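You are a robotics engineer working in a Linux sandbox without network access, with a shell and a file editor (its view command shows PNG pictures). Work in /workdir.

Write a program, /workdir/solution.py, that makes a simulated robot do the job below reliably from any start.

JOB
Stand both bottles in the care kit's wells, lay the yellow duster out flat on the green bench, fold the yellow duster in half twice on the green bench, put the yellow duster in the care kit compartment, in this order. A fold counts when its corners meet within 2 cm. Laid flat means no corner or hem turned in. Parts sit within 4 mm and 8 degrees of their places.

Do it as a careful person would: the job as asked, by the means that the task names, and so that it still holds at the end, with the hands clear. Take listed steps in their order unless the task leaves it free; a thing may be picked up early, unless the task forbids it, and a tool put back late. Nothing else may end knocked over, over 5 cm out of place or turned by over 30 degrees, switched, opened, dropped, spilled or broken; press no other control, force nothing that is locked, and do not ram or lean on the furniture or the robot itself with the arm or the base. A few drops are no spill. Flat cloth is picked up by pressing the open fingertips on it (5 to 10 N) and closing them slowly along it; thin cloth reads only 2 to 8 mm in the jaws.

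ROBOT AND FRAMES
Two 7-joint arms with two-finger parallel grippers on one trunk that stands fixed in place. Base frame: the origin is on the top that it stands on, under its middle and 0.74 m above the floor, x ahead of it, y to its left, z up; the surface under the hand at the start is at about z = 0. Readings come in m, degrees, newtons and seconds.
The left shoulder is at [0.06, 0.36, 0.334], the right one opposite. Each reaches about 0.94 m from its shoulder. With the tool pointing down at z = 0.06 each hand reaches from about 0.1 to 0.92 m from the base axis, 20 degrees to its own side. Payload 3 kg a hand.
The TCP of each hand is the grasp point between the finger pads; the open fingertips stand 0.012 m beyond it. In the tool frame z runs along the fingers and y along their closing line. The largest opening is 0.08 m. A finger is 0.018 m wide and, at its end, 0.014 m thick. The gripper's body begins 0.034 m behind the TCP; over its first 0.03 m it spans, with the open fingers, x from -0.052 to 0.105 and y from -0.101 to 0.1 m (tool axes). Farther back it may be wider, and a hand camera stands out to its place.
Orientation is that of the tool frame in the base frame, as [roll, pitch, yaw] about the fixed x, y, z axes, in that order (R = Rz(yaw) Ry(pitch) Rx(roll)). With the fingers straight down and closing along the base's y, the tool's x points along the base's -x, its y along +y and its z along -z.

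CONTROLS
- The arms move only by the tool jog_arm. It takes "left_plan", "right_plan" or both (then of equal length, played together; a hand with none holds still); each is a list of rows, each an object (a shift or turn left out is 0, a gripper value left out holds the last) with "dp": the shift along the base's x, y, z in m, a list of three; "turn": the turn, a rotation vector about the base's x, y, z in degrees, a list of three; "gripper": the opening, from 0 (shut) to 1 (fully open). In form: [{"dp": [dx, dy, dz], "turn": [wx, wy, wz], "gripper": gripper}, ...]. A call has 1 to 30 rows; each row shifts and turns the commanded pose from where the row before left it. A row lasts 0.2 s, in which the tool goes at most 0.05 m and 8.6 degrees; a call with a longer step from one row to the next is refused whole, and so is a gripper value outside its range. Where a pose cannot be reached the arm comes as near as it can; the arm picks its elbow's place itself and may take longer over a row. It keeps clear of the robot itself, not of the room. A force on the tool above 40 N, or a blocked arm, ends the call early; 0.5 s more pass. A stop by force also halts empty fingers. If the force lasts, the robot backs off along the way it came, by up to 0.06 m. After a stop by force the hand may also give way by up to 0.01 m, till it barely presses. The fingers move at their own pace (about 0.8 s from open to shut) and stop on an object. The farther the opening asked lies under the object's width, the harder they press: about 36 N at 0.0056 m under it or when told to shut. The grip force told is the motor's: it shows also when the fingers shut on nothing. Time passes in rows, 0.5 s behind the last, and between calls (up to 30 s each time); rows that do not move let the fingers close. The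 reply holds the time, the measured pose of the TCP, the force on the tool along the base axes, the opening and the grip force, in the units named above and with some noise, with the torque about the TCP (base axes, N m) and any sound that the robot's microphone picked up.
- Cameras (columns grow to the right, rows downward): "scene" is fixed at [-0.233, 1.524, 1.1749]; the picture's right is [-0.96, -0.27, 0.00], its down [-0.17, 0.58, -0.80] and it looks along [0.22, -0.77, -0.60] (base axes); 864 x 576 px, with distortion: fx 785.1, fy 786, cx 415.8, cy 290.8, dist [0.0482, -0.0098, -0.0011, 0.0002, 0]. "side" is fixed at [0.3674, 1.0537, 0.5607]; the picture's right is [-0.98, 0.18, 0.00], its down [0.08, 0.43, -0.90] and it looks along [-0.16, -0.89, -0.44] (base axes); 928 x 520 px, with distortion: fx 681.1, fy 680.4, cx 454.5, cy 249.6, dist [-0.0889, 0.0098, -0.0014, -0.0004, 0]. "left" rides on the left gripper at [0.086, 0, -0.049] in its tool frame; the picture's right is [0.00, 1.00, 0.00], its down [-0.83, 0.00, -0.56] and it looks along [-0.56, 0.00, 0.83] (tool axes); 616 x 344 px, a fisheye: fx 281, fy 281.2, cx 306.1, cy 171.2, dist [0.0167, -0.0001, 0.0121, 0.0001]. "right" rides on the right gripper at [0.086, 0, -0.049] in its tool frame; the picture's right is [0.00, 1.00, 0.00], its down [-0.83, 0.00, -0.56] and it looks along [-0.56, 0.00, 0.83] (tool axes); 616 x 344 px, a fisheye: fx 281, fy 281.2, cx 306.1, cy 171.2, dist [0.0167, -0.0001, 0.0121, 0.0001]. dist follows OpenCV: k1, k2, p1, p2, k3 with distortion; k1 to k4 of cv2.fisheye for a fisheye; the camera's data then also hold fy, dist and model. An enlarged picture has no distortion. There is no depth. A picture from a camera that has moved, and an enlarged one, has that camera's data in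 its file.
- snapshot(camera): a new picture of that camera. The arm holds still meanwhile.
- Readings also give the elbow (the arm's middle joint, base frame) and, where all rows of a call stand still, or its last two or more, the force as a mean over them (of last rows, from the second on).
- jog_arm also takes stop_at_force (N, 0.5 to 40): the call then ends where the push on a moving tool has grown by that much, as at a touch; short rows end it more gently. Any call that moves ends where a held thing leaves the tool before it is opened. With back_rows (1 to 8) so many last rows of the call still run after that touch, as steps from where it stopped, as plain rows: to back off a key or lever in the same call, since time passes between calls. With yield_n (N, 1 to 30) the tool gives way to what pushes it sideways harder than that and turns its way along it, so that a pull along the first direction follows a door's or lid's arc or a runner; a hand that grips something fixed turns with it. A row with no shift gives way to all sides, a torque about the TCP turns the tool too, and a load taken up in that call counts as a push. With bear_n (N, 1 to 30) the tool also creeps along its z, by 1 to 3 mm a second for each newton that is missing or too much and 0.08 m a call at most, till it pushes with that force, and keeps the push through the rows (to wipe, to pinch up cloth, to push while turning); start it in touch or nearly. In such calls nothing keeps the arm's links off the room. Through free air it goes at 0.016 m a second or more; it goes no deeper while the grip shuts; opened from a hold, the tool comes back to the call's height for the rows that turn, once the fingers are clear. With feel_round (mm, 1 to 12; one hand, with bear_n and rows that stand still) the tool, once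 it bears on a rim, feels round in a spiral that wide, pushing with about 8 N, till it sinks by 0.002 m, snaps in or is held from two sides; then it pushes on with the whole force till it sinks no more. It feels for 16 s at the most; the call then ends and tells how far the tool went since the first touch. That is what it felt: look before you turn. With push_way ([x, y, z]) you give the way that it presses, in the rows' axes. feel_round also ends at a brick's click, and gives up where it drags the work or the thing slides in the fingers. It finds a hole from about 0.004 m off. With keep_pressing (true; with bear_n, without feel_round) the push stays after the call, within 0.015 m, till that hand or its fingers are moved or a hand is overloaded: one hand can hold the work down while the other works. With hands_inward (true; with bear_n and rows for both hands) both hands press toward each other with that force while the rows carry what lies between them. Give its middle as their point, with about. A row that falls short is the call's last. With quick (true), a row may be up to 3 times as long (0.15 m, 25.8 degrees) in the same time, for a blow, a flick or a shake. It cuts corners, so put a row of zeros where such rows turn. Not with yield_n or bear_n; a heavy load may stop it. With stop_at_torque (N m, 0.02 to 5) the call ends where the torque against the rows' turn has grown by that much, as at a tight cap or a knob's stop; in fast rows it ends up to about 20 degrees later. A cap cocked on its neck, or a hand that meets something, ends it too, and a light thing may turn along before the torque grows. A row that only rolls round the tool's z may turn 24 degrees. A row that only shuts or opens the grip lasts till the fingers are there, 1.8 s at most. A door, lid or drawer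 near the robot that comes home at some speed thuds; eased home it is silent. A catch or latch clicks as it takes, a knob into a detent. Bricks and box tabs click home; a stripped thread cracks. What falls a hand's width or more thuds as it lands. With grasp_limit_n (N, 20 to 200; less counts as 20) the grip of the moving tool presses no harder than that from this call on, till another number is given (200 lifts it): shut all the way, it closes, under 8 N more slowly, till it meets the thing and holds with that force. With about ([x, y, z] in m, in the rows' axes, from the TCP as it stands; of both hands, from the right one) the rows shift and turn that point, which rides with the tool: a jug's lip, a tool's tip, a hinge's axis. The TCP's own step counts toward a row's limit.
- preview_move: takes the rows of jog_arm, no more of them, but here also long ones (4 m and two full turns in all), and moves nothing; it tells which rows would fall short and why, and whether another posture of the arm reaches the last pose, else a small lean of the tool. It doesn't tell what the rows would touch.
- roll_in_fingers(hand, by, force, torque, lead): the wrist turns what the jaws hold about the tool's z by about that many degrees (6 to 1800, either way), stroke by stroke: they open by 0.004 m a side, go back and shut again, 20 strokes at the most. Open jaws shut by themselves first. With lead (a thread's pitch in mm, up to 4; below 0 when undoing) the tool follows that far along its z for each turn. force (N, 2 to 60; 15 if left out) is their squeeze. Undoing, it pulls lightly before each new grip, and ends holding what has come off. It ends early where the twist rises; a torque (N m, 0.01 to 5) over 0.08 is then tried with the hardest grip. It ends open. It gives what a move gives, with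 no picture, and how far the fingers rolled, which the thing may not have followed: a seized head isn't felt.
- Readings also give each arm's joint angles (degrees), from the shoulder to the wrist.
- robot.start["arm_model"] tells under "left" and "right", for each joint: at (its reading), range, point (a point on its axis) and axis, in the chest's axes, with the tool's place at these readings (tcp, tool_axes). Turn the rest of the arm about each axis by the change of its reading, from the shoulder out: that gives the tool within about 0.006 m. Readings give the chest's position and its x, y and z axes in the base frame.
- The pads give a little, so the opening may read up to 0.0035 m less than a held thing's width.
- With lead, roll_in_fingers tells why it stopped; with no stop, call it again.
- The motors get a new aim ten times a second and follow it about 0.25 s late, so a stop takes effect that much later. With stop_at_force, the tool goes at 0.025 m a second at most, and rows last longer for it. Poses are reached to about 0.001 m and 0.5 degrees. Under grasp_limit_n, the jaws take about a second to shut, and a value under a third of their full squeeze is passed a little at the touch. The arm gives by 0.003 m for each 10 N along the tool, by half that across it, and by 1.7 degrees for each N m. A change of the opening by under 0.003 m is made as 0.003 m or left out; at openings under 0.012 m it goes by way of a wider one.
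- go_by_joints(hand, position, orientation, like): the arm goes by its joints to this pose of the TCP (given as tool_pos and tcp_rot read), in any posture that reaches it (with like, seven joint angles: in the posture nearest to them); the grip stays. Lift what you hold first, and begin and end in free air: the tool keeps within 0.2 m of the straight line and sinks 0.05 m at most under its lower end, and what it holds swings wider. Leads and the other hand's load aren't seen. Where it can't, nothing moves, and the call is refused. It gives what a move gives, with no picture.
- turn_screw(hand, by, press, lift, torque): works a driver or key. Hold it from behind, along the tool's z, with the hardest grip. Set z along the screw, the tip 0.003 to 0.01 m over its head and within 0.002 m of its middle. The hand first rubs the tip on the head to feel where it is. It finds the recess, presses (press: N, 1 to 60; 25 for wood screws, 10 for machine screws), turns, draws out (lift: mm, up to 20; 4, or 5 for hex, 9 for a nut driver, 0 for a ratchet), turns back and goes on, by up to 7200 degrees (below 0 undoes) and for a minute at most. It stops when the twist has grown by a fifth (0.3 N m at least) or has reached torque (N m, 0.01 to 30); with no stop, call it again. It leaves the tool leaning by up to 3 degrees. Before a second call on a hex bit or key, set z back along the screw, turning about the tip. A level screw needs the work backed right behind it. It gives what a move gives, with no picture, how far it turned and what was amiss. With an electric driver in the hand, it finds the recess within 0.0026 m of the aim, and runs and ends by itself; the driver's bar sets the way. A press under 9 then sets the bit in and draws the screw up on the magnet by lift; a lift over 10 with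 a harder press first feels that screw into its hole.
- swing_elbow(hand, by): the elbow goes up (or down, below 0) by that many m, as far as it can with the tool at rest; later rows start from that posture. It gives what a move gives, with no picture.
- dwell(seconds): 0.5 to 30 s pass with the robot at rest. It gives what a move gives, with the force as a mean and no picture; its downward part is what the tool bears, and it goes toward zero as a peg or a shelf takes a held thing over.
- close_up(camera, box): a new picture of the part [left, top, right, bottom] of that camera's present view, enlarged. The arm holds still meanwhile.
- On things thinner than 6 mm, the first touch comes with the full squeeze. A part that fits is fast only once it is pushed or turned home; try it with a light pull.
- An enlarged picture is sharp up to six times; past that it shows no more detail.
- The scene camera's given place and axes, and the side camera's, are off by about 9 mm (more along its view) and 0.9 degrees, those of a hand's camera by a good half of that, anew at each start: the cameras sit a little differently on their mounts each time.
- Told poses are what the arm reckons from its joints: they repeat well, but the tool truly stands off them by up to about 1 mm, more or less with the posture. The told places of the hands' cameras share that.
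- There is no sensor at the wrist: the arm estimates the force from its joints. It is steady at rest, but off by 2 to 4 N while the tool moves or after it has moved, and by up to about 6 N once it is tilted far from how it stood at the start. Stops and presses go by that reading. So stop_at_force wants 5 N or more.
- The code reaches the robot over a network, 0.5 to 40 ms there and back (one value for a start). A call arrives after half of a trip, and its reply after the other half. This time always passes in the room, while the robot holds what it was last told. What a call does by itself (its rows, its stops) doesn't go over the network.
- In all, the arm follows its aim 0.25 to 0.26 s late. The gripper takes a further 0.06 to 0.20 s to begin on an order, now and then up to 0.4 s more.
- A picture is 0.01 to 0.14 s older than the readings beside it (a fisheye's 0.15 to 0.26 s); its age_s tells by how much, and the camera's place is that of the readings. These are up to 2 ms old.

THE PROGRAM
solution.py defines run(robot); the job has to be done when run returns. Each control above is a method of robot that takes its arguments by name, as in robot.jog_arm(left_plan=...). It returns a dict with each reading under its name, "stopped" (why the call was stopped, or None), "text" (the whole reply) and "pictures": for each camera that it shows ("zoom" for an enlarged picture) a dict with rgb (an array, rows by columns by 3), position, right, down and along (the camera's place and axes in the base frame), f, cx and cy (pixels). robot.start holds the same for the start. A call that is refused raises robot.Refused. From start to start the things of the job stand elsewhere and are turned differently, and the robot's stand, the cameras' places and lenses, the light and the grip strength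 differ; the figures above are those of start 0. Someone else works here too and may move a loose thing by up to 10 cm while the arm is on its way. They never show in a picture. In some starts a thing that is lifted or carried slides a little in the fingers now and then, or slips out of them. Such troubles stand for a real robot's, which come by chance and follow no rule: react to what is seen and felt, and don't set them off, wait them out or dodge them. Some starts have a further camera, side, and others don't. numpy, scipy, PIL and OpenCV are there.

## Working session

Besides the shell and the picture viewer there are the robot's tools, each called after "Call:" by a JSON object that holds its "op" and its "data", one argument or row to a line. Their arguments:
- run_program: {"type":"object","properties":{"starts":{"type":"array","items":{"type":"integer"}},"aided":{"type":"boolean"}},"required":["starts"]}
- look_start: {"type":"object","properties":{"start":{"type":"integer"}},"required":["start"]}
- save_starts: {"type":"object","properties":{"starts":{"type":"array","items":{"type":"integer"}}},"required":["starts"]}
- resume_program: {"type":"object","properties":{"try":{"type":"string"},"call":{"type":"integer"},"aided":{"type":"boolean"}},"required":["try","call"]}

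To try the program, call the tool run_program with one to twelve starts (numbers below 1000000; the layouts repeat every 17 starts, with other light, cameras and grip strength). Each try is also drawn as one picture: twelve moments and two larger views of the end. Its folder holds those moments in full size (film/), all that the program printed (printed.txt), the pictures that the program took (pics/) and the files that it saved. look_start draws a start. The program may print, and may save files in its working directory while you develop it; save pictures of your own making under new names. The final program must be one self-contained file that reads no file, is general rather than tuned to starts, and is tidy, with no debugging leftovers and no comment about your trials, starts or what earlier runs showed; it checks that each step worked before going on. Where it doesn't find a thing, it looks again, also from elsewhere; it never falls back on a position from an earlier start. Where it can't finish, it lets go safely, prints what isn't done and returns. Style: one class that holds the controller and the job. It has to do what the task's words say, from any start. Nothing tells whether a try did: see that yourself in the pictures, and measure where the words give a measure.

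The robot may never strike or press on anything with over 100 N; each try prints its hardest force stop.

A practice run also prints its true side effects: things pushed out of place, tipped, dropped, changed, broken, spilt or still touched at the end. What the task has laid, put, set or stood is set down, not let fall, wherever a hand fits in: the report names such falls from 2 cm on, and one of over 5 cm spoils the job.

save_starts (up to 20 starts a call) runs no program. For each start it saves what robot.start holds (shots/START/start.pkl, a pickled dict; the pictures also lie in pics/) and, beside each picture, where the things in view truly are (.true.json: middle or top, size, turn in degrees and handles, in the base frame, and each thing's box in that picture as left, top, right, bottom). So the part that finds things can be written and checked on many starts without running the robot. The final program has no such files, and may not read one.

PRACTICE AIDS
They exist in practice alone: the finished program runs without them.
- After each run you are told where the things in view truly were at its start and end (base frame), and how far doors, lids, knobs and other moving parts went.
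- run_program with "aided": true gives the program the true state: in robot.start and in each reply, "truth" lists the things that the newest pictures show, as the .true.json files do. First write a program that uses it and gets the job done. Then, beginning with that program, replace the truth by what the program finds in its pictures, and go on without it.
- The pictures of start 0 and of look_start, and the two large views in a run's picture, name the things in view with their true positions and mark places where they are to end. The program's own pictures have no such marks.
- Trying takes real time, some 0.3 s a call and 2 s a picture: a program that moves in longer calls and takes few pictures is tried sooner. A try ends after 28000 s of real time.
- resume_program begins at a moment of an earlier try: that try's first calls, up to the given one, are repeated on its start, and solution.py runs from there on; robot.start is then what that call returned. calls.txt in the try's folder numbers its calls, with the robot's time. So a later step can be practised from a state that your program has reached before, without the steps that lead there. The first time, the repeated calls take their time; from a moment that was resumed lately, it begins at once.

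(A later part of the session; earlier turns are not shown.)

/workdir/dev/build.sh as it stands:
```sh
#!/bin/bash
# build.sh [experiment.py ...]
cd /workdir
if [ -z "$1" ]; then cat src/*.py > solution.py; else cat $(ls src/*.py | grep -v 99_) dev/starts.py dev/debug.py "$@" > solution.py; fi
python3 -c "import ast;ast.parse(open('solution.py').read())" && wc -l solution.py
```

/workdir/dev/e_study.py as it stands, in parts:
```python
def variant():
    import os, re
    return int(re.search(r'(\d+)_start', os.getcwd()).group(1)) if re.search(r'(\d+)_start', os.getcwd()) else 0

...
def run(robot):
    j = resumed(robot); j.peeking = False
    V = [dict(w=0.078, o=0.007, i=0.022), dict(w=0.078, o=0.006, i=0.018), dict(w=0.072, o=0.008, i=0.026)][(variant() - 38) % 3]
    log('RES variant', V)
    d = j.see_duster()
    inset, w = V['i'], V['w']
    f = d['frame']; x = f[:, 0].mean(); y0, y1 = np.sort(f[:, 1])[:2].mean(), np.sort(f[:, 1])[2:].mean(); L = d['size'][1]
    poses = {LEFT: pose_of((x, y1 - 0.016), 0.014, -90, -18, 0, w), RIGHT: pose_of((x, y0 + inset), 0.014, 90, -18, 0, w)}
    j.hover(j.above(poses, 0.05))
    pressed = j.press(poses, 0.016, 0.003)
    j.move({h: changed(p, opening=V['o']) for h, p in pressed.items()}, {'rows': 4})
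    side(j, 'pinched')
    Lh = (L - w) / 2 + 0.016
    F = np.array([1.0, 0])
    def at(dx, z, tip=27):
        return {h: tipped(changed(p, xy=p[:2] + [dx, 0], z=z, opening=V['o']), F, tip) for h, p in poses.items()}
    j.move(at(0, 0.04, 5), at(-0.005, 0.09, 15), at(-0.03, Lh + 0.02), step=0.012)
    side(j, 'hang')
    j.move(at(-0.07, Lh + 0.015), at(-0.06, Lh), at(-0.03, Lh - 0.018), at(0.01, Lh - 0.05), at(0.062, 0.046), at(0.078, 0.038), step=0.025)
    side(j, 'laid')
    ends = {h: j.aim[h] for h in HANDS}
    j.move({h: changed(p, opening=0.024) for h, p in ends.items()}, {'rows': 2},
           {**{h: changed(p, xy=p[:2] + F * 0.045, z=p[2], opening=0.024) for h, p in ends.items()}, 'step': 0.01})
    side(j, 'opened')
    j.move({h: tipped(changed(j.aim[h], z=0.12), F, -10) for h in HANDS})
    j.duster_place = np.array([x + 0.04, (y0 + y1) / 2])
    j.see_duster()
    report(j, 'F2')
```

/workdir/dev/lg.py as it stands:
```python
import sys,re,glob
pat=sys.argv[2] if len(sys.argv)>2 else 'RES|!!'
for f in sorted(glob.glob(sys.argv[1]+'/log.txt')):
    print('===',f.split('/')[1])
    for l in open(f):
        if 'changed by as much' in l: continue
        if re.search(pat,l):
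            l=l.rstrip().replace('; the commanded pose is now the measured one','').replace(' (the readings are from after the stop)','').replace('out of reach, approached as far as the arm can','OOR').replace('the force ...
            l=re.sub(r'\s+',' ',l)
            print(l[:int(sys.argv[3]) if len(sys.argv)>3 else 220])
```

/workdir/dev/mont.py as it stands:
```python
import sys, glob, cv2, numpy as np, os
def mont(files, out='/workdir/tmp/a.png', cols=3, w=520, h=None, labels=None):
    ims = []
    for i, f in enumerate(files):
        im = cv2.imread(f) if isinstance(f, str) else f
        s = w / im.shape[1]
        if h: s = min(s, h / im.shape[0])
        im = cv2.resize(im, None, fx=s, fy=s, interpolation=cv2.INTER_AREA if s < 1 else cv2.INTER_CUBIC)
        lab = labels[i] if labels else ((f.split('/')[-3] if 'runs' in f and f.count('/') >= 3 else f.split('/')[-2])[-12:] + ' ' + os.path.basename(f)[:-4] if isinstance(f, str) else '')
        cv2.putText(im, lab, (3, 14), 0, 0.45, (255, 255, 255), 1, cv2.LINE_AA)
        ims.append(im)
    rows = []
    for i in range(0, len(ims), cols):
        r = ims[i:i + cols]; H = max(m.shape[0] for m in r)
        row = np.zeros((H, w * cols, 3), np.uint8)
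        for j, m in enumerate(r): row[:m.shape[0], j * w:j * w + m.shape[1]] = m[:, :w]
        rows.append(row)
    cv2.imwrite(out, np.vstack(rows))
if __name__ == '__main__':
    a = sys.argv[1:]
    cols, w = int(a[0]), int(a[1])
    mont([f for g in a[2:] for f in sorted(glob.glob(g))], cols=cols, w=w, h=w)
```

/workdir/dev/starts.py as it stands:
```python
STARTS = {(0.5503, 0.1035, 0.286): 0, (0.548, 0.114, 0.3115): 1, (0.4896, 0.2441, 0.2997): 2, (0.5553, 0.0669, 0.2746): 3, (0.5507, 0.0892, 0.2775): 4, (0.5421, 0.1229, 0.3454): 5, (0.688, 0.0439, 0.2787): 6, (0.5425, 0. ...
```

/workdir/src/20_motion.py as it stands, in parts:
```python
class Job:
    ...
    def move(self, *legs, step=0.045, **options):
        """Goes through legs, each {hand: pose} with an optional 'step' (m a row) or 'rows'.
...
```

Call:
{"op": "resume_program", "data": {
  "try": "022_start13",
  "call": 202,
  "aided": true
}}

```text
start 13: the program ran to its end; ended at 390 s after 24 calls; force stops 0; side effects: none; picture: runs/039_start13/film.png
truly, at the start (base frame, m): wooden care kit middle [0.302, -0.543, 0.015], turned -167.0 degrees; white polish bottle middle [0.425, -0.246, 0.057], turned 151.0 degrees; yellow oil bottle middle [0.258, -0.317, 0.049], turned -66.0 degrees; yellow duster middle [0.426, 0.201, 0.023], its own corners [[0.376, 0.192, 0.001], [0.466, 0.11, 0.001], [0.397, 0.157, 0.022], [0.382, 0.324, 0.001]], 18% lying open; green bench top [0.338, -0.09, 0.0], turned 90.0 degrees; care kit compartment top [0.333, -0.536, 0.005], turned -167.0 degrees; hand brush middle [0.67, -0.11, 0.039], turned -86.0 degrees; small enamel tin middle [0.675, 0.3, 0.036], turned -120.0 degrees; wood stain tin middle [0.66, 0.41, 0.059], turned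 -80.0 degrees
truly, at the end (base frame, m): wooden care kit middle [0.304, -0.544, 0.015], turned -167.0 degrees; white polish bottle middle [0.217, -0.612, 0.062], turned 151.0 degrees; yellow oil bottle middle [0.196, -0.52, 0.054], turned -76.0 degrees; yellow duster middle [0.419, 0.031, 0.009], its own corners [[0.386, -0.041, 0.001], [0.348, -0.04, 0.002], [0.348, -0.044, 0.004], [0.388, -0.031, 0.002]], 25% lying open; green bench top [0.338, -0.09, 0.0], turned 90.0 degrees; care kit compartment top [0.335, -0.537, 0.005], turned -167.0 degrees; hand brush middle [0.67, -0.11, 0.039], turned -86.0 degrees
```

Call:
{"op": "resume_program", "data": {
  "try": "022_start13",
  "call": 202,
  "aided": true
}}

```text
start 13: the program ran to its end; ended at 388 s after 23 calls; force stops 0; side effects: none; picture: runs/040_start13/film.png
truly, at the start (base frame, m): wooden care kit middle [0.302, -0.543, 0.015], turned -167.0 degrees; white polish bottle middle [0.425, -0.246, 0.057], turned 151.0 degrees; yellow oil bottle middle [0.258, -0.317, 0.049], turned -66.0 degrees; yellow duster middle [0.426, 0.201, 0.023], its own corners [[0.376, 0.192, 0.001], [0.466, 0.11, 0.001], [0.397, 0.157, 0.022], [0.382, 0.324, 0.001]], 18% lying open; green bench top [0.338, -0.09, 0.0], turned 90.0 degrees; care kit compartment top [0.333, -0.536, 0.005], turned -167.0 degrees; hand brush middle [0.67, -0.11, 0.039], turned -86.0 degrees; small enamel tin middle [0.675, 0.3, 0.036], turned -120.0 degrees; wood stain tin middle [0.66, 0.41, 0.059], turned -80.0 degrees
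truly, at the end (base frame, m): wooden care kit middle [0.304, -0.544, 0.015], turned -167.0 degrees; white polish bottle middle [0.217, -0.612, 0.062], turned 151.0 degrees; yellow oil bottle middle [0.196, -0.52, 0.054], turned -76.0 degrees; yellow duster middle [0.428, 0.03, 0.006], its own corners [[0.357, -0.047, 0.001], [0.356, -0.044, 0.003], [0.356, -0.046, 0.004], [0.4, -0.023, 0.001]], 26% lying open; green bench top [0.338, -0.09, 0.0], turned 90.0 degrees; care kit compartment top [0.335, -0.537, 0.005], turned -167.0 degrees; hand brush middle [0.67, -0.11, 0.039], turned -86.0 degrees
```

```bash
cd /workdir; python3 dev/lg.py 'runs/0[34][890]_start*' 'RES|!!' 150 | grep -v "^=== 030" | tail -24; python3 dev/mont.py 5 380 'runs/038_start13/[gn]*.jpg' 'runs/039_start13/[gn]*.jpg' 'runs/040_start13/[gn]*.jpg'
```

```text
 !! row 1 (left hand): the held thing left the tool [] q=[-3.9, 30.9, 33.0, 152.3, 0.7, -6.6, -66.7] [33.1, 29.0, 16.3, 137.2, 71.2, 4.7, -114.4]
RES side pinched [[126, -17, 1], [-122, -17, 1], [-122, -19, 5], [123, -18, 3]] 248 [ 0.4 -0.026 0.017] [0.0069, 0.0067] [([33., 1., -7.]), ([16., 71.
RES side hang [[6, -12, 15], [-17, -13, 17], [-25, -16, 24], [9, -16, 25]] 34 [ 0.369 -0.027 0.158] [0.0069, 0.0064] [([84., 20., 47.]), ([ 2., 40., 5
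RES side laid [[-124, -13, 1], [-132, -14, 3], [-130, -16, 5], [-83, -11, 1]] 49 [ 0.477 -0.026 0.038] [0.0067, 0.0064] [([42., -0., 41.]), ([-1., 40.
RES side opened [[-169, -12, 1], [-177, -13, 3], [-175, -16, 4], [-128, -11, 1]] 49 [ 0.522 -0.026 0.037] [0.0237, 0.0235] [([40., -2., 46.]), ([-2., 
RES RESULT F2 d01 d23 d12 d30 d02 d13 [ 8. 47. 4. 41. 8. 49.] [0.16 0.163] 0.95
RES note 1 F2 0 0.275 0.25 call 24 rt 92
=== 039_start13
RES variant {'w': 0.078, 'o': 0.006, 'i': 0.018}
 !! row 1 (right hand): the held thing left the tool [] q=[-4.5, 30.9, 33.4, 152.7, -0.2, -6.8, -65.8] [33.3, 28.8, 15.8, 137.3, 72.6, 5.1, -115.9]
RES side pinched [[127, -26, 1], [-122, -16, 1], [-122, -18, 5], [122, -28, 2]] 249 [ 0.4 -0.03 0.017] [0.0115, 0.006] [([33., -0., -7.]), ([16., 74.,
RES side hang [[5, -12, 1], [-19, -8, 19], [-25, -12, 23], [-9, -14, 20]] 37 [ 0.369 -0.03 0.158] [0.0115, 0.0057] [([85., 19., 47.]), ([ 2., 40., 52.
RES side laid [[-91, -11, 1], [-128, -10, 2], [-129, -14, 4], [-89, -1, 2]] 42 [ 0.477 -0.03 0.038] [0.0115, 0.0057] [([43., -1., 41.]), ([-1., 41., 5
RES side opened [[-136, -11, 1], [-174, -10, 2], [-174, -13, 4], [-134, -1, 2]] 42 [ 0.522 -0.03 0.038] [0.0244, 0.0237] [([40., -2., 46.]), ([-2., 38
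RES RESULT F2 d01 d23 d12 d30 d02 d13 [38. 42. 4. 10. 38. 41.] [0.158 0.165] 0.93
RES note 1 F2 0 0.269 0.25 call 24 rt 95
=== 040_start13
RES variant {'w': 0.072, 'o': 0.008, 'i': 0.026}
RES side pinched [[131, -19, 1], [-124, -19, 1], [-126, -20, 5], [126, -22, 2]] 257 [ 0.399 -0.021 0.017] [0.0076, 0.0076] [([32., -2., -7.]), ([18., 
RES side hang [[5, -22, 15], [-16, -19, 22], [-21, -22, 27], [7, -26, 29]] 29 [ 0.369 -0.021 0.163] [0.0074, 0.0071] [([87., 17., 47.]), ([ 4., 40., 5
RES side laid [[-119, -25, 1], [-120, -22, 3], [-120, -24, 4], [-76, -1, 1]] 50 [ 0.476 -0.022 0.039] [0.0074, 0.0071] [([43., -2., 41.]), ([-0., 40.,
RES side opened [[-165, -26, 1], [-166, -23, 3], [-166, -25, 4], [-122, -2, 1]] 50 [ 0.522 -0.021 0.039] [0.0244, 0.0242] [([41., -3., 47.]), ([-1., 3
RES RESULT F2 d01 d23 d12 d30 d02 d13 [ 4. 50. 2. 49. 3. 49.] [0.161 0.163] 0.95
RES note 1 F2 0 0.279 0.26 call 23 rt 108
```

View /workdir/tmp/a.png

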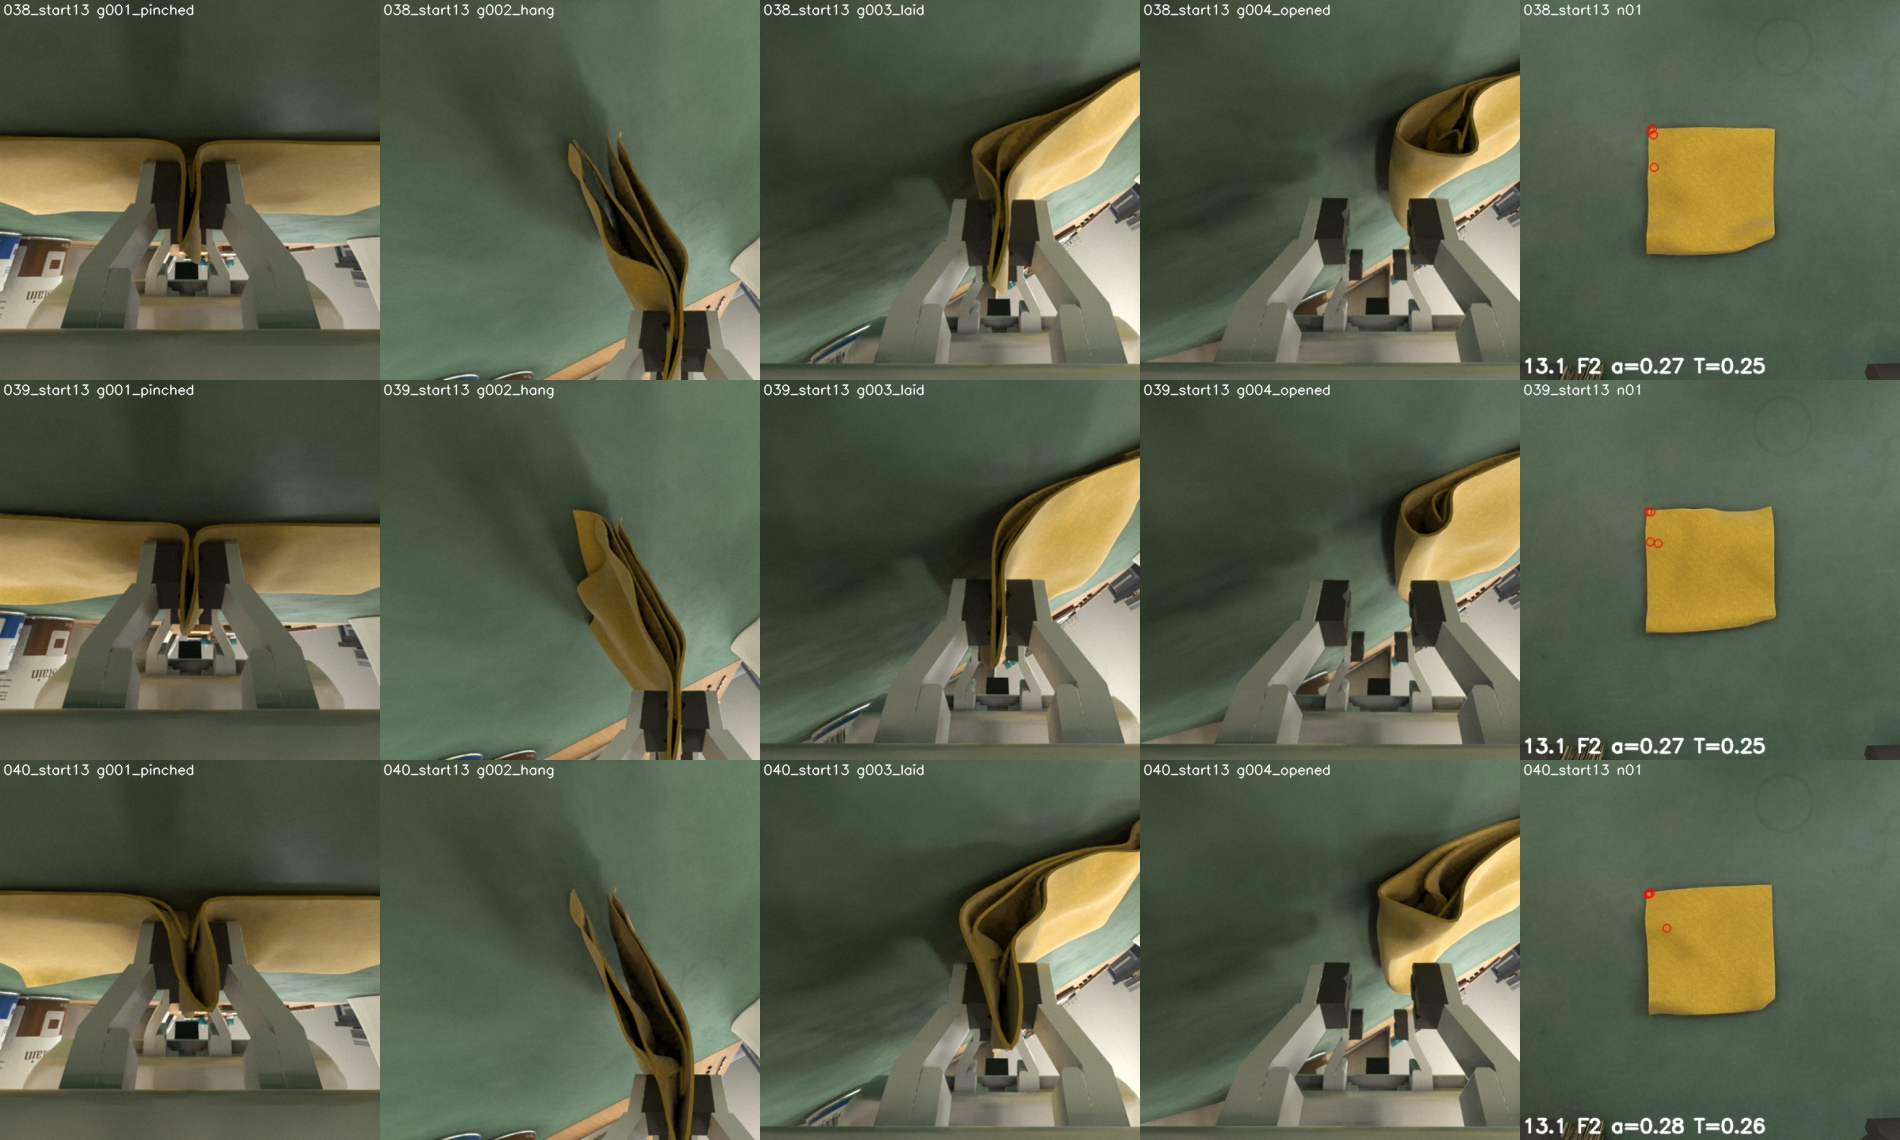

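```bash
cd /workdir; python3 - <<'E'
s=open('dev/e_study.py').read()
a=s.index("    V = [dict"); b=s.index("\n",a)
s=s[:a]+"    V = [dict(w=0.074, o=0.0075, i=0.025, step=0.047, tip=27), dict(w=0.074, o=0.0075, i=0.025, step=0.024, tip=27), dict(w=0.076, o=0.007, i=0.023, step=0.047, tip=12)][(variant() - 41) % 3]"+s[b:]
s=s.replace("def at(dx, z, tip=27):","def at(dx, z, tip=V['tip']):")
s=s.replace("at(-0.005, 0.09, 15), at(-0.03, Lh + 0.02), step=0.012)","at(-0.005, 0.09, 15), at(-0.03, Lh + 0.02, 27), {**at(-0.15, Lh + 0.02, 27), 'step': 0.02}, at(-0.15, Lh + 0.012, 27), step=0.012)")
a=s.index("    j.move(at(-0.07, Lh + 0.015)"); b=s.index("\n",a)
s=s[:a]+"    j.move(at(-0.015, Lh - 0.018), at(0.02, Lh - 0.045), at(0.065, 0.048, 27), {**at(0.078, 0.038, 27), 'step': 0.01}, step=V['step'])"+s[b:]
open('dev/e_study.py','w').write(s)
E
dev/build.sh dev/state.py dev/e_study.py
```

```text
1515 solution.py
```

Call:
{"op": "resume_program", "data": {
  "try": "022_start13",
  "call": 202,
  "aided": true
}}

```text
start 13: the program ran to its end; ended at 391 s after 23 calls; force stops 0; side effects: none; picture: runs/041_start13/film.png
truly, at the start (base frame, m): wooden care kit middle [0.302, -0.543, 0.015], turned -167.0 degrees; white polish bottle middle [0.425, -0.246, 0.057], turned 151.0 degrees; yellow oil bottle middle [0.258, -0.317, 0.049], turned -66.0 degrees; yellow duster middle [0.426, 0.201, 0.023], its own corners [[0.376, 0.192, 0.001], [0.466, 0.11, 0.001], [0.397, 0.157, 0.022], [0.382, 0.324, 0.001]], 18% lying open; green bench top [0.338, -0.09, 0.0], turned 90.0 degrees; care kit compartment top [0.333, -0.536, 0.005], turned -167.0 degrees; hand brush middle [0.67, -0.11, 0.039], turned -86.0 degrees; small enamel tin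 middle [0.675, 0.3, 0.036], turned -120.0 degrees; wood stain tin middle [0.66, 0.41, 0.059], turned -80.0 degrees
truly, at the end (base frame, m): wooden care kit middle [0.304, -0.544, 0.015], turned -167.0 degrees; white polish bottle middle [0.217, -0.612, 0.062], turned 151.0 degrees; yellow oil bottle middle [0.196, -0.52, 0.054], turned -76.0 degrees; yellow duster middle [0.429, 0.03, 0.007], its own corners [[0.357, -0.046, 0.001], [0.351, -0.044, 0.001], [0.351, -0.047, 0.006], [0.383, -0.053, 0.001]], 25% lying open; green bench top [0.338, -0.09, 0.0], turned 90.0 degrees; care kit compartment top [0.335, -0.537, 0.005], turned -167.0 degrees; hand brush middle [0.67, -0.11, 0.039], turned -86.0 degrees
```

Call:
{"op": "resume_program", "data": {
  "try": "022_start13",
  "call": 202,
  "aided": true
}}

```text
start 13: the program ran to its end; ended at 390 s after 23 calls; force stops 0; side effects: none; picture: runs/042_start13/film.png
truly, at the start (base frame, m): wooden care kit middle [0.302, -0.543, 0.015], turned -167.0 degrees; white polish bottle middle [0.425, -0.246, 0.057], turned 151.0 degrees; yellow oil bottle middle [0.258, -0.317, 0.049], turned -66.0 degrees; yellow duster middle [0.426, 0.201, 0.023], its own corners [[0.376, 0.192, 0.001], [0.466, 0.11, 0.001], [0.397, 0.157, 0.022], [0.382, 0.324, 0.001]], 18% lying open; green bench top [0.338, -0.09, 0.0], turned 90.0 degrees; care kit compartment top [0.333, -0.536, 0.005], turned -167.0 degrees; hand brush middle [0.67, -0.11, 0.039], turned -86.0 degrees; small enamel tin middle [0.675, 0.3, 0.036], turned -120.0 degrees; wood stain tin middle [0.66, 0.41, 0.059], turned -80.0 degrees
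truly, at the end (base frame, m): wooden care kit middle [0.304, -0.544, 0.015], turned -167.0 degrees; white polish bottle middle [0.217, -0.612, 0.062], turned 151.0 degrees; yellow oil bottle middle [0.196, -0.52, 0.054], turned -76.0 degrees; yellow duster middle [0.425, 0.03, 0.005], its own corners [[0.351, -0.047, 0.001], [0.351, -0.044, 0.003], [0.35, -0.045, 0.006], [0.369, -0.053, 0.001]], 27% lying open; green bench top [0.338, -0.09, 0.0], turned 90.0 degrees; care kit compartment top [0.335, -0.537, 0.005], turned -167.0 degrees; hand brush middle [0.67, -0.11, 0.039], turned -86.0 degrees
```

Call:
{"op": "resume_program", "data": {
  "try": "022_start13",
  "call": 202,
  "aided": true
}}

```text
start 13: the program ran to its end; ended at 389 s after 24 calls; force stops 0; side effects: none; picture: runs/043_start13/film.png
truly, at the start (base frame, m): wooden care kit middle [0.302, -0.543, 0.015], turned -167.0 degrees; white polish bottle middle [0.425, -0.246, 0.057], turned 151.0 degrees; yellow oil bottle middle [0.258, -0.317, 0.049], turned -66.0 degrees; yellow duster middle [0.426, 0.201, 0.023], its own corners [[0.376, 0.192, 0.001], [0.466, 0.11, 0.001], [0.397, 0.157, 0.022], [0.382, 0.324, 0.001]], 18% lying open; green bench top [0.338, -0.09, 0.0], turned 90.0 degrees; care kit compartment top [0.333, -0.536, 0.005], turned -167.0 degrees; hand brush middle [0.67, -0.11, 0.039], turned -86.0 degrees; small enamel tin middle [0.675, 0.3, 0.036], turned -120.0 degrees; wood stain tin middle [0.66, 0.41, 0.059], turned -80.0 degrees
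truly, at the end (base frame, m): wooden care kit middle [0.304, -0.544, 0.015], turned -167.0 degrees; white polish bottle middle [0.217, -0.612, 0.062], turned 151.0 degrees; yellow oil bottle middle [0.196, -0.52, 0.054], turned -76.0 degrees; yellow duster middle [0.427, 0.033, 0.006], its own corners [[0.345, -0.034, 0.001], [0.346, -0.037, 0.002], [0.35, -0.041, 0.006], [0.379, -0.05, 0.001]], 27% lying open; green bench top [0.338, -0.09, 0.0], turned 90.0 degrees; care kit compartment top [0.335, -0.537, 0.005], turned -167.0 degrees; hand brush middle [0.67, -0.11, 0.039], turned -86.0 degrees
```

```bash
cd /workdir; python3 dev/lg.py 'runs/04[123]_start*' 'RES|!!' 150; python3 dev/mont.py 5 380 'runs/041_start13/[gn]*.jpg' 'runs/042_start13/[gn]*.jpg' 'runs/043_start13/[gn]*.jpg'
```

```text
=== 041_start13
RES variant {'w': 0.074, 'o': 0.0075, 'i': 0.025, 'step': 0.047, 'tip': 27}
RES side pinched [[133, -17, 1], [-124, -17, 1], [-125, -18, 5], [125, -20, 2]] 258 [ 0.399 -0.022 0.017] [0.0064, 0.0069] [([33., -0., -7.]), ([17., 
RES side hang [[16, -22, 12], [-15, -18, 14], [-20, -22, 19], [17, -24, 24]] 37 [ 0.249 -0.023 0.155] [0.0069, 0.0064] [([118., 16., 35.]), ([10., 51.
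RES side laid [[-120, -23, 1], [-126, -21, 1], [-126, -24, 6], [-94, -30, 1]] 33 [ 0.477 -0.023 0.039] [0.0069, 0.0064] [([43., -2., 41.]), ([-1., 41.
RES side opened [[-165, -23, 1], [-171, -21, 1], [-171, -24, 6], [-139, -30, 1]] 33 [ 0.522 -0.023 0.04 ] [0.0239, 0.0235] [([41., -3., 46.]), ([-2., 
RES RESULT F2 d01 d23 d12 d30 d02 d13 [ 6. 33. 6. 27. 8. 33.] [0.16 0.165] 0.94
RES note 1 F2 0 0.276 0.25 call 23 rt 103
=== 042_start13
RES variant {'w': 0.074, 'o': 0.0075, 'i': 0.025, 'step': 0.024, 'tip': 27}
RES side pinched [[130, -17, 1], [-124, -15, 1], [-125, -16, 5], [125, -19, 3]] 255 [ 0.4 -0.023 0.017] [0.0062, 0.0074] [([33., -0., -7.]), ([17., 70
RES side hang [[-2, -19, 7], [-22, -16, 11], [-27, -20, 17], [9, -21, 17]] 36 [ 0.249 -0.023 0.152] [0.0078, 0.0074] [([118., 15., 35.]), ([10., 52., 
RES side laid [[-126, -24, 1], [-126, -22, 3], [-127, -22, 7], [-108, -30, 1]] 21 [ 0.477 -0.022 0.037] [0.0078, 0.0074] [([43., -1., 41.]), ([-1., 40
RES side opened [[-171, -24, 1], [-171, -21, 3], [-172, -22, 6], [-153, -30, 1]] 21 [ 0.522 -0.023 0.037] [0.0237, 0.0244] [([41., -3., 46.]), ([-2., 
RES RESULT F2 d01 d23 d12 d30 d02 d13 [ 4. 21. 3. 19. 5. 20.] [0.162 0.165] 0.95
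RES note 1 F2 0 0.28 0.27 call 23 rt 115
=== 043_start13
RES variant {'w': 0.076, 'o': 0.007, 'i': 0.023, 'step': 0.047, 'tip': 12}
RES side pinched [[126, -19, 1], [-122, -18, 1], [-122, -19, 5], [123, -19, 3]] 248 [ 0.4 -0.025 0.017] [0.0099, 0.0071] [([34., 2., -7.]), ([16., 71.
 !! row 4 (left hand): the held thing left the tool [] q=[-15.5, 27.2, 43.8, 152.3, 1.9, 4.3, -66.7] [37.3, 23.2, 9.0, 139.5, 58.2, 15.2, -100.2]
RES side hang [[-14, -10, 4], [-19, -10, 8], [-26, -13, 16], [-5, -8, 17]] 22 [ 0.25 -0.026 0.151] [0.0069, 0.0074] [([118., 17., 35.]), ([ 9., 51., 4
RES side laid [[-131, -8, 1], [-131, -11, 2], [-127, -15, 6], [-98, -24, 1]] 37 [ 0.477 -0.026 0.038] [0.0069, 0.0074] [([41., 2., 41.]), ([ 0., 40., 
RES side opened [[-177, -8, 1], [-176, -11, 2], [-172, -15, 6], [-143, -24, 1]] 38 [ 0.522 -0.026 0.038] [0.0239, 0.0244] [([39., -0., 46.]), ([-1., 3
RES RESULT F2 d01 d23 d12 d30 d02 d13 [ 3. 31. 7. 38. 10. 35.] [0.166 0.17 ] 0.91
RES note 1 F2 0 0.286 0.27 call 24 rt 119
```

```bash
cd /workdir; ls; ls runs | tail -8; wc -l src/*.py dev/*.py; cat src/00_head.py src/10_math.py
```

```text
dev
log.txt
pics
runs
shots
solution.py
src
src_v1
src_v2
start0
tmp
036_start13
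037_start13
038_start13
039_start13
040_start13
041_start13
042_start13
043_start13
    50 src/00_head.py
   209 src/10_math.py
   264 src/20_motion.py
   285 src/30_seeing.py
   110 src/40_bottles.py
    98 src/50_duster.py
   249 src/60_cloth.py
    91 src/70_fold.py
    54 dev/base0.py
    68 dev/base1.py
   100 dev/base2.py
   140 dev/base3.py
   103 dev/debug.py
     8 dev/e_bottle.py
    17 dev/e_flat.py
    38 dev/e_fold.py
    91 dev/e_pinch.py
    43 dev/e_study.py
    11 dev/e_survey.py
    20 dev/fake.py
    10 dev/lg.py
    21 dev/mkstate.py
    22 dev/mont.py
    11 dev/seq.py
     1 dev/starts.py
    12 dev/state.py
  2126 total
"""Stows two bottles in a care kit, then spreads, folds and stows a duster.

A hand pose is the array [x, y, z, yaw, pitch, roll, opening]: the TCP in m, the turn about the
vertical (0: jaws close along y, camera toward the robot), the degrees by which the wrist leans
away from the camera (pitch) and along the closing line (roll), and the jaws' opening in m.
"""
import itertools

import cv2
import numpy as np
from scipy.optimize import least_squares
from scipy.spatial.transform import Rotation

LEFT, RIGHT = 'left', 'right'
HANDS = (LEFT, RIGHT)
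OTHER = {LEFT: RIGHT, RIGHT: LEFT}
SIDE = {LEFT: 1.0, RIGHT: -1.0}
SQUARE = np.array([[1, 1], [-1, 1], [-1, -1], [1, -1]])
FULL_OPENING = 0.08
FINGERS_DOWN = Rotation.from_euler('y', 180, degrees=True)
CAMERA_MOUNT = np.array([0.086, 0.0, -0.049])
CAMERA_AXES = np.array([[0, 1, 0], [-0.827, 0, -0.562], [-0.562, 0, 0.827]])

# Balls (tool x, y, z, radius) that enclose the two fingers, the gripper, its camera and the wrist.
HAND_BALLS = np.array([
    [0, 0, -0.004, 0.014], [0, 0, -0.004, 0.014], [0, -0.07, -0.066, 0.036], [0, -0.025, -0.066, 0.036],
    [0, 0.025, -0.066, 0.036], [0, 0.07, -0.066, 0.036], [0.088, 0, -0.052, 0.022],
    [0.05, 0, -0.08, 0.025], [-0.035, 0, -0.07, 0.028], [0, -0.04, -0.13, 0.052],
    [0, 0.04, -0.13, 0.052], [0, 0, -0.19, 0.058], [0, 0, -0.255, 0.05]])
UPPER_ARM, FOREARM, WRIST_OFFSET, HAND_LENGTH = 0.327, 0.393, 0.088, 0.2104
FOREARM_KINK, SPAN_RANGE = 0.215, (0.245, 0.68)
RESTING_JOINTS = (-1.0, -11.0, 0.0, 134.0, 0.0, 67.0, -1.0)
ELBOW = len(HAND_BALLS) + 5
LEANS = np.array(list(itertools.product((-30.0, -20.0, -10.0, 0.0, 10.0, 20.0, 32.0, 45.0), (-18.0, 0.0, 18.0))))
MAST_BALLS = np.array([[0, 0, z, 0.06] for z in np.arange(0.03, 0.9, 0.08)])
BASE_BALLS = np.array([[0, 0, -0.28, 0.085], [0, 0, -0.2, 0.075], [0, 0, -0.11, 0.085], [0, 0, 0, 0.11]])

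MAP_ORIGIN, MAP_SHAPE, MAP_CELL = np.array([-0.1, -0.8]), (450, 800), 0.002
CLUTTER_HEIGHT, HANDLE_HEIGHT = 0.12, 0.063

# The kit's own frame has its origin in the kit's middle and x toward the wells.
KIT_HALF, KIT_TOP, KIT_FLOOR = np.array([0.135, 0.105]), 0.03, 0.005
COMPARTMENT_MIDDLE, COMPARTMENT_HALF = np.array([-0.0315, 0.0]), np.array([0.098, 0.1])
CAP_RADIUS, CAP_HEIGHT, SHOULDER_HEIGHT = 0.01, 0.018, 0.012
BOTTLES = {
    'yellow oil bottle': dict(radius=0.015, height=0.098, label=(0.029, 0.0635), well=(0.1, -0.048), white=False),
    'white polish bottle': dict(radius=0.02, height=0.113, label=(0.0425, 0.0765), well=(0.1, 0.047), white=True)}

DUSTER, LAYER = 0.3, 0.0023
PINCH, PINCH_INSET, FINGER_HALF = 0.044, 0.008, 0.009


class Trouble(Exception):
    """A step could not be done."""


def unit(vectors):
    return np.asarray(vectors, float) / np.maximum(np.linalg.norm(vectors, axis=-1, keepdims=True), 1e-9)


def dot(one, other):
    return np.sum(one * other, axis=-1)


def angle_between(one, other):
    return np.degrees(np.arccos(np.clip(dot(one, other), -1, 1)))


def heading(degrees):
    return np.array([np.cos(np.radians(degrees)), np.sin(np.radians(degrees))])


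def bearing(vector):
    return float(np.degrees(np.arctan2(vector[1], vector[0])))


def across(vector):
    return np.array([-vector[1], vector[0]])


def wrapped(degrees, period=360.0):
    return (degrees + period / 2) % period - period / 2


def turned(vectors, degrees):
    """Plane vectors turned about the vertical."""
    along = heading(degrees)
    return np.asarray(vectors, float) @ np.array([along, across(along)])


def raised(points, z):
    """Plane points at height z."""
    points = np.asarray(points, float)
    return np.concatenate([points, np.broadcast_to(z, points.shape[:-1])[..., None]], axis=-1)


def grid(*axes):
    return np.stack(np.meshgrid(*axes, indexing='ij'), axis=-1).reshape(-1, len(axes))


def pose_of(xy, z, yaw=0.0, pitch=0.0, roll=0.0, opening=FULL_OPENING):
    return np.array([xy[0], xy[1], z, yaw, pitch, roll, opening], float)


def changed(pose, xy=None, z=None, yaw=None, pitch=None, roll=None, opening=None):
    pose = np.array(pose, float)
    for place, value in zip((slice(0, 2), 2, 3, 4, 5, 6), (xy, z, yaw, pitch, roll, opening)):
        if value is not None:
            pose[..., place] = value
    return pose


def shut(legs):
    return [{hand: changed(pose, opening=0.0) for hand, pose in leg.items()} for leg in legs]


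def rotation_of(pose):
    yaw, pitch, roll = np.moveaxis(pose[..., 3:6], -1, 0)
    turn = Rotation.from_rotvec(np.stack([0 * yaw, 0 * yaw, yaw], axis=-1), degrees=True)
    return turn * Rotation.from_rotvec(np.stack([-roll, pitch, 0 * yaw], axis=-1), degrees=True) * FINGERS_DOWN


def oriented(pose, rotation):
    """The pose with this orientation, and a yaw close to its own."""
    up = -rotation.apply([0, 0, 1])
    lean = unit(up[:2]) * np.degrees(np.arccos(np.clip(up[2], -1, 1)))
    upright = rotation_of(pose_of((0, 0), 0, 0, *lean)).inv() * rotation
    yaw = pose[3] + wrapped(-upright.as_rotvec(degrees=True)[2] - pose[3])
    return changed(pose, None, None, yaw, *turned(lean, -yaw))


def tipped(pose, toward, degrees):
    """The pose turned about its TCP so that the wrist goes toward a direction in the plane."""
    return oriented(pose, Rotation.from_rotvec(raised(across(toward), 0.0) * degrees, degrees=True) * rotation_of(pose))


def drawn_back(pose, distance):
    """The pose moved back along the fingers."""
    pose = np.array(pose, float)
    pose[..., :3] -= distance * rotation_of(pose).apply([0, 0, 1])
    return pose


def shoulder_of(hand):
    return np.array([0.06, 0.36 * SIDE[hand], 0.334])


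def arm_balls(hand, poses):
    """Balls (x, y, z, radius) that enclose the arm at each pose, and how far (about m) its joints are from trouble."""
    poses = np.atleast_2d(poses)
    axes, shoulder = rotation_of(poses).as_matrix(), shoulder_of(hand)
    local = np.repeat(HAND_BALLS[None, :, :3], len(poses), axis=0)
    local[:, :2, 1] = (poses[:, 6:] / 2 + 0.006) * [-1, 1]
    centres = poses[:, None, :3] + local @ axes.transpose(0, 2, 1)
    fingers = axes[:, :, 2]
    top = poses[:, :3] - HAND_LENGTH * fingers
    forearm = unit(top - shoulder - [0, 0, UPPER_ARM])
    for _ in range(3):
        hinge = unit(np.cross(forearm, fingers))
        wrist = top + WRIST_OFFSET * np.cross(hinge, fingers)
        span, line = np.linalg.norm(wrist - shoulder, axis=1, keepdims=True), unit(wrist - shoulder)
        normal = unit(np.cross([0, 0, 1], line))
        foot = (UPPER_ARM ** 2 - FOREARM ** 2 + span ** 2) / (2 * span)
        elbow = shoulder + foot * line + np.sqrt(np.maximum(UPPER_ARM ** 2 - foot ** 2, 0)) * np.cross(line, normal)
        forearm = unit(wrist - elbow + FOREARM_KINK * np.cross(normal, wrist - elbow))
    links = [wrist + (elbow - wrist) * share for share in np.linspace(0, 1, 6)] + [(elbow + shoulder) / 2]
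    centres = np.concatenate([centres, np.stack(links, axis=1)], axis=1)
    radii = np.concatenate([HAND_BALLS[:, 3], [0.08, 0.085, 0.075, 0.07, 0.075, 0.085, 0.085]])
    rough = poses[:, 3] - np.degrees(np.arctan2(line[:, 1], line[:, 0]))
    turn = np.degrees(np.arctan2(dot(hinge, -axes[:, :, 0]), dot(hinge, axes[:, :, 1])))
    turn, bend = SIDE[hand] * (rough + wrapped(turn - rough)), angle_between(forearm, fingers)
    degrees = np.min([turn + 195, 105 - turn, bend - 14, 165 - bend, 115 - angle_between(hinge, normal)], axis=0)
    slack = np.min([span[:, 0] - SPAN_RANGE[0], SPAN_RANGE[1] - span[:, 0], degrees / 500], axis=0)
    return np.concatenate([centres, np.broadcast_to(radii[:, None], centres.shape[:2] + (1,))], axis=2), slack


def ball_gap(one, other):
    """The least distance between two sets of balls, for each pose."""
    apart = np.linalg.norm(one[..., :, None, :3] - other[..., None, :, :3], axis=-1)
    return (apart - one[..., :, None, 3] - other[..., None, :, 3]).min(axis=(-2, -1))


def rays_of(view, pixels):
    """Directions, in the camera's axes, in which these pixels look."""
    pixels = np.asarray(pixels, float).reshape(-1, 2)
    flat = (pixels - [view['cx'], view['cy']]) / [view['f'], view.get('fy', view['f'])]
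    if view.get('model') == 'fisheye':
        flat = cv2.fisheye.undistortPoints(flat[None], np.eye(3), np.array(view['dist'], float))[0]
    rays = np.column_stack([flat, np.ones(len(flat))])
    return rays / np.linalg.norm(rays, axis=1, keepdims=True)


def pixels_of(view, points):
    """Where points of the base frame show in a picture."""
    local = (np.asarray(points, float) - view['place']) @ view['axes']
    flat = local[..., :2] / np.maximum(local[..., 2:], 1e-3)
    if view.get('model') == 'fisheye':
        radius = np.maximum(np.linalg.norm(flat, axis=-1, keepdims=True), 1e-9)
        angle = np.arctan(radius)
        flat = flat / radius * angle * np.polyval([*view['dist'][3::-1], 1.0], angle ** 2)
    return flat * [view['f'], view.get('fy', view['f'])] + [view['cx'], view['cy']]


def on_level(view, pixels, z):
    """The points (x, y) at height z that these pixels show."""
    rays = rays_of(view, pixels) @ view['axes'].T
    reach = (z - view['place'][2]) / np.minimum(rays[:, 2:], -1e-3)
    return view['place'][:2] + rays[:, :2] * reach


def top_view(view, image, origin, shape, cell, z=0.0, fill=0.0):
    """An image of this view redrawn from above at height z: rows along x, columns along y."""
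    x, y = np.meshgrid(*(origin[i] + cell * np.arange(shape[i]) for i in (0, 1)), indexing='ij')
    pixels = pixels_of(view, np.dstack([x, y, np.full_like(x, z)])).astype(np.float32)
    return cv2.remap(image.astype(np.float32), pixels[..., 0], pixels[..., 1], cv2.INTER_LINEAR,
                     borderValue=(fill,) * 4)


def disc(radius):
    return cv2.getStructuringElement(cv2.MORPH_ELLIPSE, (2 * radius + 1, 2 * radius + 1))


def blurred(image, sigma):
    return cv2.GaussianBlur(image.astype(np.float32), (0, 0), sigma)


def peak_of(scores):
    """Row and column of the highest score, to a fraction of a cell; None if it lies on the rim."""
    row, column = np.unravel_index(np.argmax(scores), scores.shape)
    if not (0 < row < scores.shape[0] - 1 and 0 < column < scores.shape[1] - 1):
        return None
    lines = (scores[row - 1:row + 2, column], scores[row, column - 1:column + 2])
    return np.array([row, column]) + [0.5 * (a - c) / min(a - 2 * b + c, -1e-9) for a, b, c in lines]


def sampled(view, image, points):
    """The image's values at the places where these points show; 0 outside the picture."""
    pixels = pixels_of(view, points).astype(np.float32)
    flat = pixels.reshape(-1, 2)
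    values = [cv2.remap(image, part[None, :, 0], part[None, :, 1], cv2.INTER_LINEAR)[0]
              for part in np.array_split(flat, len(flat) // 30000 + 1)]
    return np.concatenate(values).reshape(pixels.shape[:-1] + image.shape[2:])


def edge_strength(view, points, normals, gap):
    """The mean change of colour across an outline; points has the outline on its last but one axis."""
    inner, outer = (sampled(view, view['smooth'], points + side * gap * normals) for side in (-1, 1))
    seen = np.minimum(inner[..., 3], outer[..., 3]) > 0.99
    return np.mean(np.sqrt(np.linalg.norm((inner - outer)[..., :3], axis=-1)) * seen, axis=-1)


def climbed(score, start, steps, reach=3):
    """Searches ever finer grids around start for the values of highest score(candidates, gap)."""
    best = np.array(start, float)
    for scale in (1.0, 0.4, 0.15):
        candidates = best + grid(*[np.arange(-reach, reach + 1) * step * scale for step in steps])
        scores = score(candidates, max(steps[0] * scale, 0.0006))
        best = candidates[np.argmax(scores)]
    return best, scores.max()
```

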